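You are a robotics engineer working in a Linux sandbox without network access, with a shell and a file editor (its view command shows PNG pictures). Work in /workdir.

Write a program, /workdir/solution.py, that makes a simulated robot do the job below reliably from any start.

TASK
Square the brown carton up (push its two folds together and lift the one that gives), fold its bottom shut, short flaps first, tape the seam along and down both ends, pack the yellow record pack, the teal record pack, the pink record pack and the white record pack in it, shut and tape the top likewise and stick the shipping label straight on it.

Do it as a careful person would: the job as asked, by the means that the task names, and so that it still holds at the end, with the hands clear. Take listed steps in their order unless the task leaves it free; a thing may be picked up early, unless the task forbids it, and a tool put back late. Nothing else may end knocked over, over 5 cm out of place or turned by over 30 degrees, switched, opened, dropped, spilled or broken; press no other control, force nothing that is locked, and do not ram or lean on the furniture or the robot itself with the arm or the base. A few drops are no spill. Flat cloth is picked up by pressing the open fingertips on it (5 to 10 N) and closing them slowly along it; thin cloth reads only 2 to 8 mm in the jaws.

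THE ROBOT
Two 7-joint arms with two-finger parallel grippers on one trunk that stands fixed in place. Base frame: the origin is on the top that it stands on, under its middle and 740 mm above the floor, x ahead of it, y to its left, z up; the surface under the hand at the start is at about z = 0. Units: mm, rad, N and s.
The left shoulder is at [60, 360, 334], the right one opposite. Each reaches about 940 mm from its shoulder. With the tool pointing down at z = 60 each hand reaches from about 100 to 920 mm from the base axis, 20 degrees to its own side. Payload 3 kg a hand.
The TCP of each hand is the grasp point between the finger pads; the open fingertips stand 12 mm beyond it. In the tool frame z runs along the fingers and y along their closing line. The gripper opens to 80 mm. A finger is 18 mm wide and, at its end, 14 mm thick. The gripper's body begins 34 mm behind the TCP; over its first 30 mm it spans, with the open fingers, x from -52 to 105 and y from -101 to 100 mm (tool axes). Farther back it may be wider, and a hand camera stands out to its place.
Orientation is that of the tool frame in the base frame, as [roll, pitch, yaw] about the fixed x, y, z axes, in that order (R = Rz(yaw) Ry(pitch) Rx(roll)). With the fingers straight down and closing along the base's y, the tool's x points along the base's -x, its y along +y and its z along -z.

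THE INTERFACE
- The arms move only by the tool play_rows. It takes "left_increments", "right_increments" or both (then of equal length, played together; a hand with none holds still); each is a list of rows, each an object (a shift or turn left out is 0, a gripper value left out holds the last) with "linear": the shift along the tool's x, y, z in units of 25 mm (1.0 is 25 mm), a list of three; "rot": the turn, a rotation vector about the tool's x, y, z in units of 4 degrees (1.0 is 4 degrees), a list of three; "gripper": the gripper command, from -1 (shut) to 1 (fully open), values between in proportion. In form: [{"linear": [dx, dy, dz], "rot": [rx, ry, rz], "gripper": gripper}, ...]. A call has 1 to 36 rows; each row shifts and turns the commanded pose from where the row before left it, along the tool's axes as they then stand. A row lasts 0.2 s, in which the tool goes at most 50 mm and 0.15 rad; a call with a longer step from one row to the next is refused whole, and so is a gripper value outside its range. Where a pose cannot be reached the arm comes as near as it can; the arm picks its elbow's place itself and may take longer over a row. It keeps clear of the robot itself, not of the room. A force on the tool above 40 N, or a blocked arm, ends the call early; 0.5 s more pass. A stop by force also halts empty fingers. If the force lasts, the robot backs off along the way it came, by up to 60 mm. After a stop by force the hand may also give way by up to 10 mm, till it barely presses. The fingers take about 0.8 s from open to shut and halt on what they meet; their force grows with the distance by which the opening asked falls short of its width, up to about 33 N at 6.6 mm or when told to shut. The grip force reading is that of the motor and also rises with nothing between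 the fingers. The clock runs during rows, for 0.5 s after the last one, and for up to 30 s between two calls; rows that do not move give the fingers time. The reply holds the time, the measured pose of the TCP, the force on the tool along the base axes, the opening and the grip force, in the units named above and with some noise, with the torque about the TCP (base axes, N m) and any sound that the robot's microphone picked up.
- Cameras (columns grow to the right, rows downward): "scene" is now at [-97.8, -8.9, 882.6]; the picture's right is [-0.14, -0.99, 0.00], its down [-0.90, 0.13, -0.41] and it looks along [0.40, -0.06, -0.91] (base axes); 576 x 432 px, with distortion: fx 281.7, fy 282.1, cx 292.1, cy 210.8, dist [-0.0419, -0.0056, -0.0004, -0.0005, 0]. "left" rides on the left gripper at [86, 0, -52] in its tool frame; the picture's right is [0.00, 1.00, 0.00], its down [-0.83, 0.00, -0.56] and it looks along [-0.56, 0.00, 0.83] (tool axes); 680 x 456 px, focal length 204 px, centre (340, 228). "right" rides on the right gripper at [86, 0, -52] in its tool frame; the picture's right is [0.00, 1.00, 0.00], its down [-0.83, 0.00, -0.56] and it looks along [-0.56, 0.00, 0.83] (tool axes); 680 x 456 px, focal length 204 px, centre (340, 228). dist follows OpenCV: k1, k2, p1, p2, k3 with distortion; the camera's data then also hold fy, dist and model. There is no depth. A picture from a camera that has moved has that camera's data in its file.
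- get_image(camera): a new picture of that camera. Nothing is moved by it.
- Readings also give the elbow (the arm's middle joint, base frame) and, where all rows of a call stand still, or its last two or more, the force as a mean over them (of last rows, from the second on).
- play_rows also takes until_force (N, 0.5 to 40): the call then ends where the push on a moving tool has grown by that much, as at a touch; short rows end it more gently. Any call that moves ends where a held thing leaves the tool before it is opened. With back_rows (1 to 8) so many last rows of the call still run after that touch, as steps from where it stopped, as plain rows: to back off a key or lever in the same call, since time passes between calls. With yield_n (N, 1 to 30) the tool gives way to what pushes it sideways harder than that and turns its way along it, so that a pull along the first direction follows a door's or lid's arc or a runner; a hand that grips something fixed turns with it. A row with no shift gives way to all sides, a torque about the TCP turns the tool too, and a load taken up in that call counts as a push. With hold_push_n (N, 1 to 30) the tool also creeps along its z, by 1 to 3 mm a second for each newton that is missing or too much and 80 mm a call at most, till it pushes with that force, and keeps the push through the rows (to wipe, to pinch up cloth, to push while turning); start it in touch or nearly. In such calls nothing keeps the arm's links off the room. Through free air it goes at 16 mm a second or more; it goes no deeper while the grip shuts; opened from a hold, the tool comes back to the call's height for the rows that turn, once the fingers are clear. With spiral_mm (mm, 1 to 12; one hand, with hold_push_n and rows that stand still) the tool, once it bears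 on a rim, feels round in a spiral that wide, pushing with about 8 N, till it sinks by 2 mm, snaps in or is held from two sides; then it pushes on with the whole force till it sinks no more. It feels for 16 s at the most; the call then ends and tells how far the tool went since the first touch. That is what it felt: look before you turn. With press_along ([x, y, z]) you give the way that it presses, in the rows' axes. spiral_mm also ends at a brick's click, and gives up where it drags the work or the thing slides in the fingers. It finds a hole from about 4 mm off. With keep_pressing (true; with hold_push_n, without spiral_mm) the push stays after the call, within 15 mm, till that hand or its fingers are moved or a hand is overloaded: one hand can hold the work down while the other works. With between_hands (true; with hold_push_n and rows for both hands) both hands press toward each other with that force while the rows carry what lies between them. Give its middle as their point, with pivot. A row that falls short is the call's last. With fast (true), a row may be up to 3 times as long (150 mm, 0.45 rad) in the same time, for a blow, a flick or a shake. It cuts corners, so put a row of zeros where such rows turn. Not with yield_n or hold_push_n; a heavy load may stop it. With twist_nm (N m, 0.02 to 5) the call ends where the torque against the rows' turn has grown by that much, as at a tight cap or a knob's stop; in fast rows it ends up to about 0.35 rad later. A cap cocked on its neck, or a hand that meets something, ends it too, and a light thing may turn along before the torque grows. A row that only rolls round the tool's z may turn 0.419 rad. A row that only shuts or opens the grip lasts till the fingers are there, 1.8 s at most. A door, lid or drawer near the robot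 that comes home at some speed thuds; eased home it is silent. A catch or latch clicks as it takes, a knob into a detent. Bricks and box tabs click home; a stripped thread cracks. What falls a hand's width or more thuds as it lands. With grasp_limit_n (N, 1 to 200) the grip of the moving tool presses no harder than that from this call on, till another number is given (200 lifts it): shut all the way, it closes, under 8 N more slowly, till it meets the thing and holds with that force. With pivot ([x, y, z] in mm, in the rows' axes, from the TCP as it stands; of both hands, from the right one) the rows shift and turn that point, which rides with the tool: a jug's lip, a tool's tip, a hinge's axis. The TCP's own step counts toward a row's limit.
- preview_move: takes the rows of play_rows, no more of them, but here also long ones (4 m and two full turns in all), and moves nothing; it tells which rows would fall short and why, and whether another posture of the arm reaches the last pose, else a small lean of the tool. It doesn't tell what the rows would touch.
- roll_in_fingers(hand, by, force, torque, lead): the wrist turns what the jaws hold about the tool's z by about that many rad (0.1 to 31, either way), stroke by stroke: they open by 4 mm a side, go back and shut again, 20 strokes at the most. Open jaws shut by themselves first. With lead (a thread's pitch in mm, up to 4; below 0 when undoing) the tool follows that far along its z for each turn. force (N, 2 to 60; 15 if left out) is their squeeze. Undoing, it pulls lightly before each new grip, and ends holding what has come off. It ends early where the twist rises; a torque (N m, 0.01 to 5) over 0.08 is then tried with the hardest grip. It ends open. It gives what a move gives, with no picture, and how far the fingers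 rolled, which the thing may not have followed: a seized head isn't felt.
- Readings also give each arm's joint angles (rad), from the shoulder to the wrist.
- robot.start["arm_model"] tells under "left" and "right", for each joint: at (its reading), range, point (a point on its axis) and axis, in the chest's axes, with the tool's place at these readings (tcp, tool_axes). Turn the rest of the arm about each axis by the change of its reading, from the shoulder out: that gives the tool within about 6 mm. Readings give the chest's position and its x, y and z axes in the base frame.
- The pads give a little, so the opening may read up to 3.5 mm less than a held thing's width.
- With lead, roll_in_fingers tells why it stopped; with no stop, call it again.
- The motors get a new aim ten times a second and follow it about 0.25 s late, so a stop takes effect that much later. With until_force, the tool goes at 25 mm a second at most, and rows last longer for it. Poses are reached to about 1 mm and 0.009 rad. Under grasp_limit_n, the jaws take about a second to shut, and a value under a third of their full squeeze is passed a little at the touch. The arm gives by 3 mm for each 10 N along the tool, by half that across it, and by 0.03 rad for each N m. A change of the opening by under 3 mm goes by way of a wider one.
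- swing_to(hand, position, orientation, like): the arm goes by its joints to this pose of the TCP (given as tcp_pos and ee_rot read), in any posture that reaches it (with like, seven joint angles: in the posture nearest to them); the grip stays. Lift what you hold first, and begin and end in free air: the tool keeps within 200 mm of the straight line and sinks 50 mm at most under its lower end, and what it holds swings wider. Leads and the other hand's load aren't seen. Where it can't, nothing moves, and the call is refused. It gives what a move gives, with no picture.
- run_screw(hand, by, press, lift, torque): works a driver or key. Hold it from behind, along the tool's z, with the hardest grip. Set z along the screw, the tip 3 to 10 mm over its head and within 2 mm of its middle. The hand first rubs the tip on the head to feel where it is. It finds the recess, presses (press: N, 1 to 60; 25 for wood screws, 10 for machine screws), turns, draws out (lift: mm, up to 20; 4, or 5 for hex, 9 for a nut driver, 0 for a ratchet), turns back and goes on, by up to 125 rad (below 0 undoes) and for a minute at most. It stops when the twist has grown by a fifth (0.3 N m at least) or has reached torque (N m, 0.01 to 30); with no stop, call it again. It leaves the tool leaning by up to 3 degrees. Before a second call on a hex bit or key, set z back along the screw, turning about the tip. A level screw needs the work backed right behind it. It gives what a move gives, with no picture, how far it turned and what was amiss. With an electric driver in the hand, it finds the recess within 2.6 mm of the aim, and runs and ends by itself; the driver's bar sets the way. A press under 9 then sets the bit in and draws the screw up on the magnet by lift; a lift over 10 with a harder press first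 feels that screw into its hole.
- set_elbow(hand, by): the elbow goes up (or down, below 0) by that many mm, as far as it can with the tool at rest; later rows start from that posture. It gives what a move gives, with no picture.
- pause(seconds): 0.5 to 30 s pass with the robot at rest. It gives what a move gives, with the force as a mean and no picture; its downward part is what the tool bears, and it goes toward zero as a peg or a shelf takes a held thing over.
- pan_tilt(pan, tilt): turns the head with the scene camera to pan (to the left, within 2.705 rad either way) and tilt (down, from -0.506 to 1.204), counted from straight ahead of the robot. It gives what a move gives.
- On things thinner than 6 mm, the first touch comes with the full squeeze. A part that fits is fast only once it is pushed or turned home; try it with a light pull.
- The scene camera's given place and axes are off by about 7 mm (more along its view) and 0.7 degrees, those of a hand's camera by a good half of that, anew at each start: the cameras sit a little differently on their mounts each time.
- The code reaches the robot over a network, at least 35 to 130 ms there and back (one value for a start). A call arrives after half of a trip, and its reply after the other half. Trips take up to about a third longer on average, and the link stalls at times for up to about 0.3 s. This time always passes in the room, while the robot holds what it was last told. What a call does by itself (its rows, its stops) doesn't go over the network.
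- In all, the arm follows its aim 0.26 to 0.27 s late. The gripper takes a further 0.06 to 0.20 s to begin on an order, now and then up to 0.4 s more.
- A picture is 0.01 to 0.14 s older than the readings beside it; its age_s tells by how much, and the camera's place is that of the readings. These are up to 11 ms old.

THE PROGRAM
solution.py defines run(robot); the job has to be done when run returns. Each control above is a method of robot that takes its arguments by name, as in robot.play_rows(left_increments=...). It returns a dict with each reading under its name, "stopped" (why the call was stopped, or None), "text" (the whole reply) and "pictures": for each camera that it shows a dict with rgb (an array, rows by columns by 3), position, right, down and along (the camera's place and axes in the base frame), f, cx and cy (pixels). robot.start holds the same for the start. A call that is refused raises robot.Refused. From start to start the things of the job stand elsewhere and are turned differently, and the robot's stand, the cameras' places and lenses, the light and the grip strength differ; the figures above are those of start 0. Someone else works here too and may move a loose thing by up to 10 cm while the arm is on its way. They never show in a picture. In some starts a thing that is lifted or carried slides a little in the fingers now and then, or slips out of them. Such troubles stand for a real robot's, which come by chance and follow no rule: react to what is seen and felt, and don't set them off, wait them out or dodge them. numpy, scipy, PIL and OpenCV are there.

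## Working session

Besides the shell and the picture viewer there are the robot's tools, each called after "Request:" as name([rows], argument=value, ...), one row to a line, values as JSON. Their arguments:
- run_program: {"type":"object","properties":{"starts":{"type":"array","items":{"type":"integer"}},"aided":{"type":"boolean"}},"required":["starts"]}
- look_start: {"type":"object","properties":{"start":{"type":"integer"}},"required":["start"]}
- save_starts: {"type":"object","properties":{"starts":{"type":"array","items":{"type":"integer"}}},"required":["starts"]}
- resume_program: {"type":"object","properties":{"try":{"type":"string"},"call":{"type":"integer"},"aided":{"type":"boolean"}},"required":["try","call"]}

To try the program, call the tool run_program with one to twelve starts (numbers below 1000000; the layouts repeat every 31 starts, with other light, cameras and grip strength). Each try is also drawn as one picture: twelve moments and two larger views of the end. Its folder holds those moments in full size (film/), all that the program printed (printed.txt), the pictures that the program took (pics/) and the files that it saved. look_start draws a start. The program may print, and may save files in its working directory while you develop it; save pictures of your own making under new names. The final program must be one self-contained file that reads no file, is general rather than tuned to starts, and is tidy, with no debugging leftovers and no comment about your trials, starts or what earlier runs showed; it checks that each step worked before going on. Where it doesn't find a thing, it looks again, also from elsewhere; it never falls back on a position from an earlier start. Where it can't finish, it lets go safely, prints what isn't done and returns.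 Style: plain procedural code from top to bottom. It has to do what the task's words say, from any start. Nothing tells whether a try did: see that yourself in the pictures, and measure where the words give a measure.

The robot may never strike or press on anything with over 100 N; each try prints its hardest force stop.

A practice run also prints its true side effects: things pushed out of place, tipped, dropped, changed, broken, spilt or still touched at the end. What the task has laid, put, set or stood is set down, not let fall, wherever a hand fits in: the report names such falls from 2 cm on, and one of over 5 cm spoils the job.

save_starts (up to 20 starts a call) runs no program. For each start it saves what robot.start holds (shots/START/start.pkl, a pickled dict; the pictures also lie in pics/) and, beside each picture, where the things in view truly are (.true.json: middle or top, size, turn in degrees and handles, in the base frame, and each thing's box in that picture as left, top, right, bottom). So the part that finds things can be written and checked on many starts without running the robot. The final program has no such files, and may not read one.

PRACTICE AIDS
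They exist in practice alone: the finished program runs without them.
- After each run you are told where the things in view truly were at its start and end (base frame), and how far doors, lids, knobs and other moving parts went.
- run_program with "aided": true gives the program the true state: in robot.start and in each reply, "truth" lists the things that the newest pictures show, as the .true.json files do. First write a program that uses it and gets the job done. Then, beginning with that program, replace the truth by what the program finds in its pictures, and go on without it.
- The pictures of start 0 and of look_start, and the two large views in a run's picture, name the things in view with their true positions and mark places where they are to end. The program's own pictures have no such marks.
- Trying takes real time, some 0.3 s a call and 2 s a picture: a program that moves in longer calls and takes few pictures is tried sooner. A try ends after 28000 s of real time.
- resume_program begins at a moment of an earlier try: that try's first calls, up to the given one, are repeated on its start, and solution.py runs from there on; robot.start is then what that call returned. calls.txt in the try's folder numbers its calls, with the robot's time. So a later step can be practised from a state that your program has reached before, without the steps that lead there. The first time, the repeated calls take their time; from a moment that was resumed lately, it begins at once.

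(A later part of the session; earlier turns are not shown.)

View /tmp/m.png

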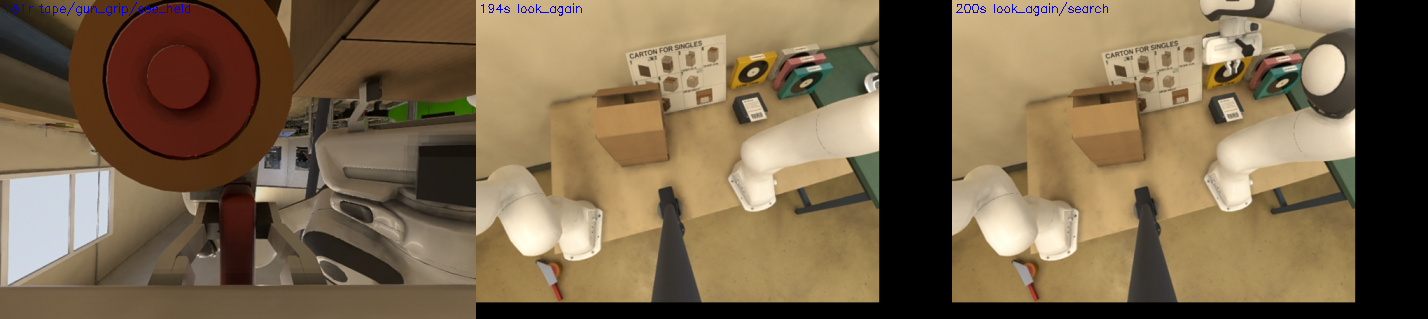

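```bash
cd /workdir; ls; wc -l src/*.py
```

```text
__pycache__
dev
pics
runs
shots
solution.py
src
start0
  284 src/a_base.py
  297 src/b_arm.py
  431 src/c_see.py
   13 src/c_truth.py
  885 src/d_job.py
   74 src/z_dev.py
 1984 total
```

```bash
cd /workdir; cat src/d_job.py | sed -n 1,420p
```

```text
# ---------------------------------------------------------------- looking round

def from_above(y, work):
    """A picture of the table from the right hand, held so far to the left of the robot."""
    hop(R, [viewing(vec(310, y, 415), vec(270, y, 0), -X)], work=work)
    return look(R)


def search(name):
    """Looks for a thing all over the table, from one place after another."""
    last = PLACES[name][0][1] if name in PLACES else 0
    for y in sorted((-640, -400, -170, 60, 220), key=lambda y: abs(y - last)):
        try:
            return see(name, from_above(y, carton(92, 350) + [box((400, -200, 100), (600, 1400, 200))]) + look(SCENE),
                       anywhere=True)
        except Trouble:
            continue
    raise Unseen('the %s is nowhere to be seen' % name)


def stayed(name, *cameras):
    """Looks at a thing again, searches for it if it is gone, and tells whether it has stayed in place."""
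    try:
        return see(name, look(*cameras))
    except Unseen:
        search(name)
        return False


def survey():
    """Finds everything on the table."""
    views = look(L, R, SCENE)
    if not MOUNTS['error'].any():
        see_fingers(views[0])
        see_fingers(views[1])
    see_table(views)
    unknown = [box((400, -200, 100), (600, 1400, 200)), box((600, -200, 135), (300, 1400, 270))]
    travel(L, ASIDE[L], unknown)
    views += from_above(-170, unknown) + from_above(-640, unknown) + look(SCENE)
    for name in SHAPES:
        try:
            see(name, views if name == 'leaflet' else views[3:], anywhere=True)
        except Unseen:
            search(name)
    see_table(views)


def corner():
    """The leaflet's near left corner."""
    middle, axes = PLACES['leaflet']
    return middle + axes @ vec(-210, -75, 0) + max(0, 190 * axes[1, 1]) * Y


def carton(flaps, wide=190):
    """Boxes round the carton, once it is square.  Where it is upright, its flaps stand so high."""
    if 'rim' in STATE:
        rim, u = STATE['rim']
        return [box((*rim[:2], (rim[2] + flaps) / 2), (220, wide, rim[2] + flaps), frame(Z, u))]
    if 'lying' in STATE:
        return [box(STATE['lying'][0], (230, 394, 188), frame(Z, STATE['lying'][1]))]
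    return []


# ---------------------------------------------------------------- making room
# A grip is the tool's pose in the frame of the thing that it holds.

PARK_GRIP = 80 * Z, frame(-Z, X)
PACK_BALLS = np.array([(x, 0, z, 24) for x in (-74, -25, 25, 74) for z in (10, 60, 110, 154)])


def holding(origin, axes, grip):
    return origin + axes @ grip[0], axes @ grip[1]


def grasp(name, thinnest, thickest, load):
    """Shuts the right hand, and tells whether the thing is between its fingers."""
    go(R, grip=0, retries=1)
    if thinnest < width(R) < thickest:
        (origin, axes), (p, tool_axes) = PLACES[name], measured(R)
        STATE['held'] = name, ((p - origin) @ axes, axes.T @ tool_axes)
        LOAD[R] = load
        del THINGS[name]
    return R in LOAD


def let_go(place, opening):
    """Opens the right hand on the thing that it has set down at this place."""
    go(R, grip=opening, rest=2)
    del LOAD[R]
    note(STATE.pop('held')[0], place)


def take_pack(name, plan, work=()):
    """Grips a pack and gives the rest of its way.  plan(centre, axes) is that way, from above the pack on."""
    def ways():
        centre, axes = PLACES[name]
        return [plan(centre, axes), plan(centre, rot(Z, 180) @ axes)]

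    for _ in range(5):
        k = hop(R, *ways(), work=work)
        if not stayed(name, R):
            continue
        go(R, moved(ways()[k][1], 40 * Z), grip=48, rest=1)
        if see(name, look(R)):
            way = ways()[k]
            go(R, moved(way[1], 32 * Z), way[1], stride=16)
            if grasp(name, 24, 37, PACK_BALLS):
                return way[2:]
            go(R, grip=48)
        shift(R, 70 * Z)
    raise Trouble('the %s pack cannot be gripped' % name)


def stand_pack(name, centre, grip):
    """Sets the pack, which hangs a little above that place, down on the table."""
    axes = frame(Z, AIM[R][1][:, 0])
    go(R, holding(centre + 12 * Z, axes, see_held(name, grip)), stride=10)
    if not feel({R: -20 * Z}, 4):
        raise Trouble('the %s pack does not meet the table' % name)
    let_go((centre, axes), 44)
    shift(R, 70 * Z)
    see(name, look(R))


def free_spot(name):
    """A place on the right of the table where a pack can stand out of the way."""
    shaft = np.array([(u, 0, up) for u in range(-80, 81, 20) for up in range(30, 280, 30)])
    grid = np.array([(x, y, 0) for x in range(-130, -600, -4) for y in range(30, 400, 5)])
    spots = STATE['table'] + grid
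    taken = dict(THINGS, hand=moved_box(box((-110, -17, 0), (240, 220, 30)), PLACES['gun']))
    del taken[name]
    for yaw in (90, 0, 60, 120, 30, 150):
        axes = rot(Z, yaw)
        free = (grid[:, 1] >= 30 + 50 * sin(yaw)) & (length((spots - SHOULDER[R])[:, :2]) > 360)
        for thing, block in taken.items():
            gaps = gap(spots[free, None] + shaft @ axes.T, 16, block).min(1)
            free[free] = gaps > (27 if thing in (*PACKS, 'leaflet') else 15)
        if free.any():
            return spots[free][np.argmax(spots[free] @ vec(1, -1.5, 0))] + 92 * Z, yaw
    raise Trouble('there is no free place for the %s pack' % name)


def park(name):
    """Stands a pack aside, because the carton needs its place."""
    passing = vec(400, -120, 400), frame(-Z, rot(Z, -120) @ X)

    def plan(centre, axes):
        axes = frame(Z, axes[:, 0] * np.sign(axes[:, 0] @ (SHOULDER[R] - centre)))
        return [holding(centre + by, axes, PARK_GRIP)
                for by in (110 * Z, 0, 20 * Z, vec(max(290 - centre[0], 0), 0, 220))] + [passing]

    def cost(way):
        return strain(R, trace(R, joints(R), [AIM[R]] + way))[0]

    spot, yaw = free_spot(name)
    go(R, *take_pack(name, plan))
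    spin = (yaw - azimuth(passing[1][:, 0])) % 180
    halfway = vec(min(430, corner()[0]), -480, 425)
    ways = [[(p, rot(Z, share * angle) @ passing[1])
             for p, share in ((halfway, 0.5), (spot + 330 * Z, 1), (spot + 110 * Z, 1))]
            for angle in (spin - 180, spin)]
    if min(map(cost, ways)) > 0.2:
        command('set_elbow', hand=R, by=400)
    go(R, *min(ways, key=cost))
    stand_pack(name, spot, PARK_GRIP)


# ---------------------------------------------------------------- squaring the carton up

def left_fold():
    """The middle of the flat carton's left fold, and the direction from there to its right fold."""
    middle, axes = PLACES['carton']
    return middle - 195 * axes[:, 0], axes[:, 0]


def squaring_place():
    """Where the flat carton's left fold is to lie, left of the leaflet, and the direction to its right fold."""
    return vec(min(385, STATE['table'][0] - 232), corner()[1] + 470, 0), -Y


def dragging(fold, u):
    """The way of the left hand that drags the flat carton round the leaflet to the squaring place."""
    goal, u2 = squaring_place()
    ahead = np.cross(Z, u2)
    spin = wrapped(azimuth(u2) - azimuth(u))
    middle, end = fold + 195 * u, goal + 195 * u2
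    half = 197 * (cos(spin) + abs(sin(spin)))
    first, second = middle, end
    if (middle - end) @ u2 > 45:
        first, second = (p + ahead * min(0, (corner() - p) @ ahead - reach - 10)
                         for p, reach in ((middle - (half - 150) * u2, half), (end, 200)))
    way = []
    for p, angle in ((middle, 0), (first, 0), ((2 * first + second) / 3, spin / 2), ((first + 2 * second) / 3, spin),
                     (second, spin), (end, spin)):
        along = rot(Z, angle) @ u
        p = p - 110 * along + 80 * np.cross(Z, along)
        axes = rot(along, -np.clip((450 - p[0]) / 3.5, 0, 40)) @ frame(-Z, np.cross(along, Z))
        axes = rot(np.cross(along, Z), 2) @ axes
        way.append((p + 12 * Z - axes @ vec(-9, 0, 12), axes))
    return [moved(way[0], 80 * Z)] + way


def drag():
    """Drags the flat carton to where both hands can get at its folds."""
    goal, u2 = squaring_place()
    for _ in range(5):
        stayed('carton', SCENE)
        fold, u = left_fold()
        if np.abs(fold + 195 * u - goal - 195 * u2).max() < 22 and u @ u2 > cos(8):
            return
        hop(L, dragging(fold, u))
        if not see('carton', look(L, SCENE)):
            continue
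        way = dragging(*left_fold())
        go(L, moved(way[1], 8 * Z), grip=80)
        if not feel({L: -13 * Z}, 3):
            raise Trouble('the flat carton is not under the hand')
        for pose in way[1:]:
            slide(L, pose, 11, 25)
        shift(L, 100 * Z)
        note('carton', (goal + 195 * u2, frame(Z, u2)))
        travel(L, ASIDE[L])
    raise Trouble('the flat carton does not follow the hand')


def at_folds(crease, u, angle, push, rise=0, tilt=None):
    """Hand poses with a fingertip's edge in each fold of the carton, opened by angle about its lower crease."""
    tilt = np.interp(angle, (12, 40, 134), (0, 18, 62)) if tilt is None else tilt
    poses = {}
    for hand, side, wall, slope, spare in ((L, -u, 210, tilt, 8), (R, u, 180, angle - tilt, 12)):
        axes = leaning(side, min(angle - slope + spare * max(0, 1 - angle / 90), 45, 24 + 1.6 * slope), side)
        tip = crease + wall * (cos(slope) * side + sin(slope) * Z) - push * side + rise * Z
        poses[hand] = tip - axes @ vec(-9, 0, 11.8), axes
    return poses


def square():
    """Pushes the folds together, lifts the right one, and bends the carton past square since it springs back."""
    def bending(squeeze):
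        return ([(angle, np.interp(angle, (10, 35, 90, 134), (squeeze, 2.5, 1.5, -2)))
                 for angle in (2, 4, 7, 10, 13, 17, 22, 28, 35, 45, 55, 65, 78, 90, 102, 114, 125, 134)]
                + [(angle, 0, 0, tilt) for angle, tilt in ((118, 52), (104, 40), (94, 28), (90, 17), (86, 7))])

    def ways(stages):
        return both([{hand: moved(pose, bias[hand]) for hand, pose in at_folds(crease, u, *stage).items()}
                     for stage in stages])

    bias = {L: 0 * Z, R: 0 * Z}
    drag()
    steady = False
    for _ in range(4):
        fold, u = left_fold()
        crease = fold + 210 * u + 20 * np.cross(Z, u) + 4 * Z
        if steady:
            break
        near_flaps = box(fold + 170 * u + 150 * np.cross(u, Z) + 160 * Z, (340, 100, 340), rot(Z, azimuth(u)))
        hop_both(ways([(2, -12, 60), (2, -12)] + bending(7)), [near_flaps])
        steady = see('carton', look(L, R, SCENE))
    play(ways([(2, -12, 12)]), {L: 0, R: 0})
    settle(L, R)
    play(ways([(2, -9)]), stride=4, rest=2)
    bias = {hand: (AIM[hand][0] - measured(hand)[0]) * Z for hand in (L, R)}
    if not feel({L: 20 * u, R: -20 * u}, 5):
        raise Trouble('the hands do not meet the folds')
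    for hand, pose in at_folds(crease, u, 2, 0).items():
        bias[hand] += u * ((AIM[hand][0] - pose[0]) @ u)
    play(ways([(2, -2), (2, 7)]), stride=2, rest=2)
    stages = bending(7 + np.clip((25 - (force(R) - force(L)) @ u / 2) / 2.8, -2, 4))
    play(ways(stages[:7]), stride=4, turn=0.05)
    play(ways(stages[7:18]), stride=10, turn=0.05, rest=18)
    play(ways(stages[18:]), stride=10, turn=0.05)
    play({L: [moved(AIM[L], -12 * u - 8 * Z)], R: [moved(AIM[R], 15 * u + 5 * Z)]}, stride=3)
    play({L: [moved(AIM[L], -70 * u + 60 * Z)], R: [moved(AIM[R], 60 * u + 20 * Z)]}, {L: 80, R: 80})
    STATE['lying'] = fold + 114 * u + 94 * Z, u
    see_lying(look(L, R, SCENE))


# ---------------------------------------------------------------- carrying the carton between both hands

def at_walls(centre, u, roll, lean, half):
    """Hand poses with the open fingertips on the two end walls, the cameras rolled about u from straight up."""
    x = rot(u, roll) @ Z
    return {hand: touching(centre + half * out, out, frame(-out * cos(lean) - x * sin(lean), x))
            for hand, out in ((L, -u), (R, u))}


def turning_place(height, reach):
    """Where the hands hold the carton at this height, beside the leaning leaflet, while it reaches so far ahead."""
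    ahead = min(375, corner()[0] - 112 + 0.55 * height, STATE['table'][0] - 18 - reach)
    return vec(ahead, corner()[1] + 138, height)


def working_place():
    return vec(min(310, corner()[0] - 118), 50, 0), -Y


def carry(plan, see_it):
    """Takes the carton by its end walls and sets it down elsewhere.

    plan() gives the stages (centre, direction, roll, lean) of its way.
    """
    def ways(stages, half):
        return [at_walls(*stage, half) for stage in stages]

    for _ in range(3):
        stages = plan()
        hop_both(both(ways([(stages[0][0] + 25 * Z, *stages[0][1:])], 165) + ways(stages[:1], 128)
                      + ways(stages, 109) + ways(stages[-1:], 150)), carton(2))
        if see_it(look(L, R, SCENE)):
            break
    stages = plan()
    play(both(ways(stages[:1], 128)), {L: 80, R: 80}, stride=20, rest=1)
    for half in (106, 104, 102):
        play(both(ways(stages[:1], half)), stride=3, rest=2)
        if (force(R) - force(L)) @ stages[0][1] / 2 > 5:
            break
    else:
        raise Trouble('the carton is not between the hands')
    play(both(ways(stages[1:-1], half)), stride=25, turn=0.08, rest=2, retries=1)
    if (force(R) - force(L)) @ stages[-1][1] / 2 < 2:
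        raise Trouble('the carton has left the hands')
    play(both(ways(stages[-1:], half)), stride=3, rest=1, retries=1)
    play(both(ways(stages[-1:], 150)), stride=8)


def stand_up():
    """Stands the squared carton on its top flaps at the working place."""
    goal, end = working_place()
    end = rot(Z, 4) @ end

    def plan():
        centre, u = STATE['lying']
        stages = [(centre, u, 40, 0), (centre + 12 * Z, u, 40, 0)]
        for a in range(0, 91, 15):
            spot = turning_place(max(197 * sin(a) + 94 * cos(a) + 12, 125), 197 * cos(a) + 94 * sin(a))
            stages.append((spot, -Y, 40 - a, 0))
        stages += [(p, end, -50, 24) for p in (vec(goal[0], spot[1], 209), goal + 209 * Z, goal + 196 * Z)]
        return stages

    carry(plan, see_lying)
    STATE.update(rim=(goal + 297 * Z, end), flaps=(0, 0, 0))


def turn_over():
    """Stands the carton on its taped bottom."""
    spot = turning_place(220, 200)
    goal, end = working_place()

    def plan():
        rim, u = STATE['rim']
        stages = [(rim - 123 * Z, u, 90, -15), (rim - 108 * Z, u, 90, -15), (vec(rim[0], spot[1], 220), -Y, 90, -15)]
        stages += [(spot, -Y, roll, 0) for roll in range(90, -91, -30)]
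        stages += [(p, end, -90, 15) for p in (vec(goal[0], spot[1], 160), goal + 137 * Z, goal + 124 * Z)]
        return stages

    carry(plan, see_upright)
    STATE.update(rim=(goal + 208 * Z, end), flaps=(0, 0, 0))


# ---------------------------------------------------------------- folding flaps
# rim is the middle between the long flaps' hinges and u runs along them, to the right.
# A flap's angle is 0 where it stands upright and 90 where it is shut.
# STATE['flaps'] holds the angles of the short flaps, the near one and the far one.

def on_flap(hinge, out, angle, radius, off):
    """A point over a flap's outer face, and the face's normal."""
    normal = out * cos(angle) + Z * sin(angle)
    return hinge + radius * (Z * cos(angle) - out * sin(angle)) + (2 + off) * normal, normal


def at_short_flaps(rim, u, angle, off=0, radius=59):
    far = np.cross(Z, u)
    return {hand: touching(*on_flap(rim + 107 * out - 12 * far - 4 * Z, out, angle, radius - angle / 12, off),
                           rot(Z, 33 * SIGN[hand]) @ leaning(out, 43, -far)) for hand, out in ((L, -u), (R, u))}


def on_short_flaps(rim, u, up):
    far = np.cross(Z, u)
    return touching(rim - 68 * far + (up - 2) * Z, Z, leaning(far, 17, -far), 80)


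def from_the_right(u, ahead, lean, roll):
    return rot(Z, ahead) @ leaning(u, lean, u) @ rot(Z, roll)


def at_far_flap(rim, u, angle, off=0, up=0):
    far, splayed = np.cross(Z, u), max(-angle / 70, 0)
    spot = on_flap(rim + 91.5 * far + 81 * u + up * Z, far, angle, 77 - abs(angle) / 7 - 14 * splayed, off)
    return touching(*spot, from_the_right(u, 25 - 25 * splayed, 60 - 5 * splayed, -15 * splayed))


def behind_wall(rim, u, off=0, up=0):
    far = np.cross(Z, u)
    return touching(rim + (93.5 + off) * far + 82 * u + (up - 20) * Z, far, from_the_right(u, 22, 54, -6))


def at_near_flap(rim, u, angle, off=0, up=0):
    near = np.cross(u, Z)
    axes = leaning(near, max(angle, 0) / 6, near)
    hinge = rim + 91.5 * near + (-20 if top_up(rim) else 48) * u
    if angle >= 0:
        point = on_flap(hinge, near, angle, 72, off)[0]
    else:
        point = on_flap(hinge, near, angle, 92, 0)[0] - 20 * Z + off * near
    return point + up * Z - axes @ vec(-9, 0, 12), axes


def astride(rim, u, angle, off=0, up=0):
    """The left hand's fingers on either side of the seam, one of them on the near flap at this angle."""
    near = np.cross(u, Z)
    out = rot(Z, 45) @ near
    axes = leaning(out, 25, out)
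    point = on_flap(rim + 91.5 * near - 38 * u, near, angle, 60, off)[0]
    return point + up * Z - axes @ vec(np.interp(angle, (50, 70), (-9, 9)), 40, 12), axes


def beside_seam(rim, u, up):
    near = np.cross(u, Z)
    return touching(rim + 80 * near + (2 + up) * Z, Z, leaning(near, 16, near))
```

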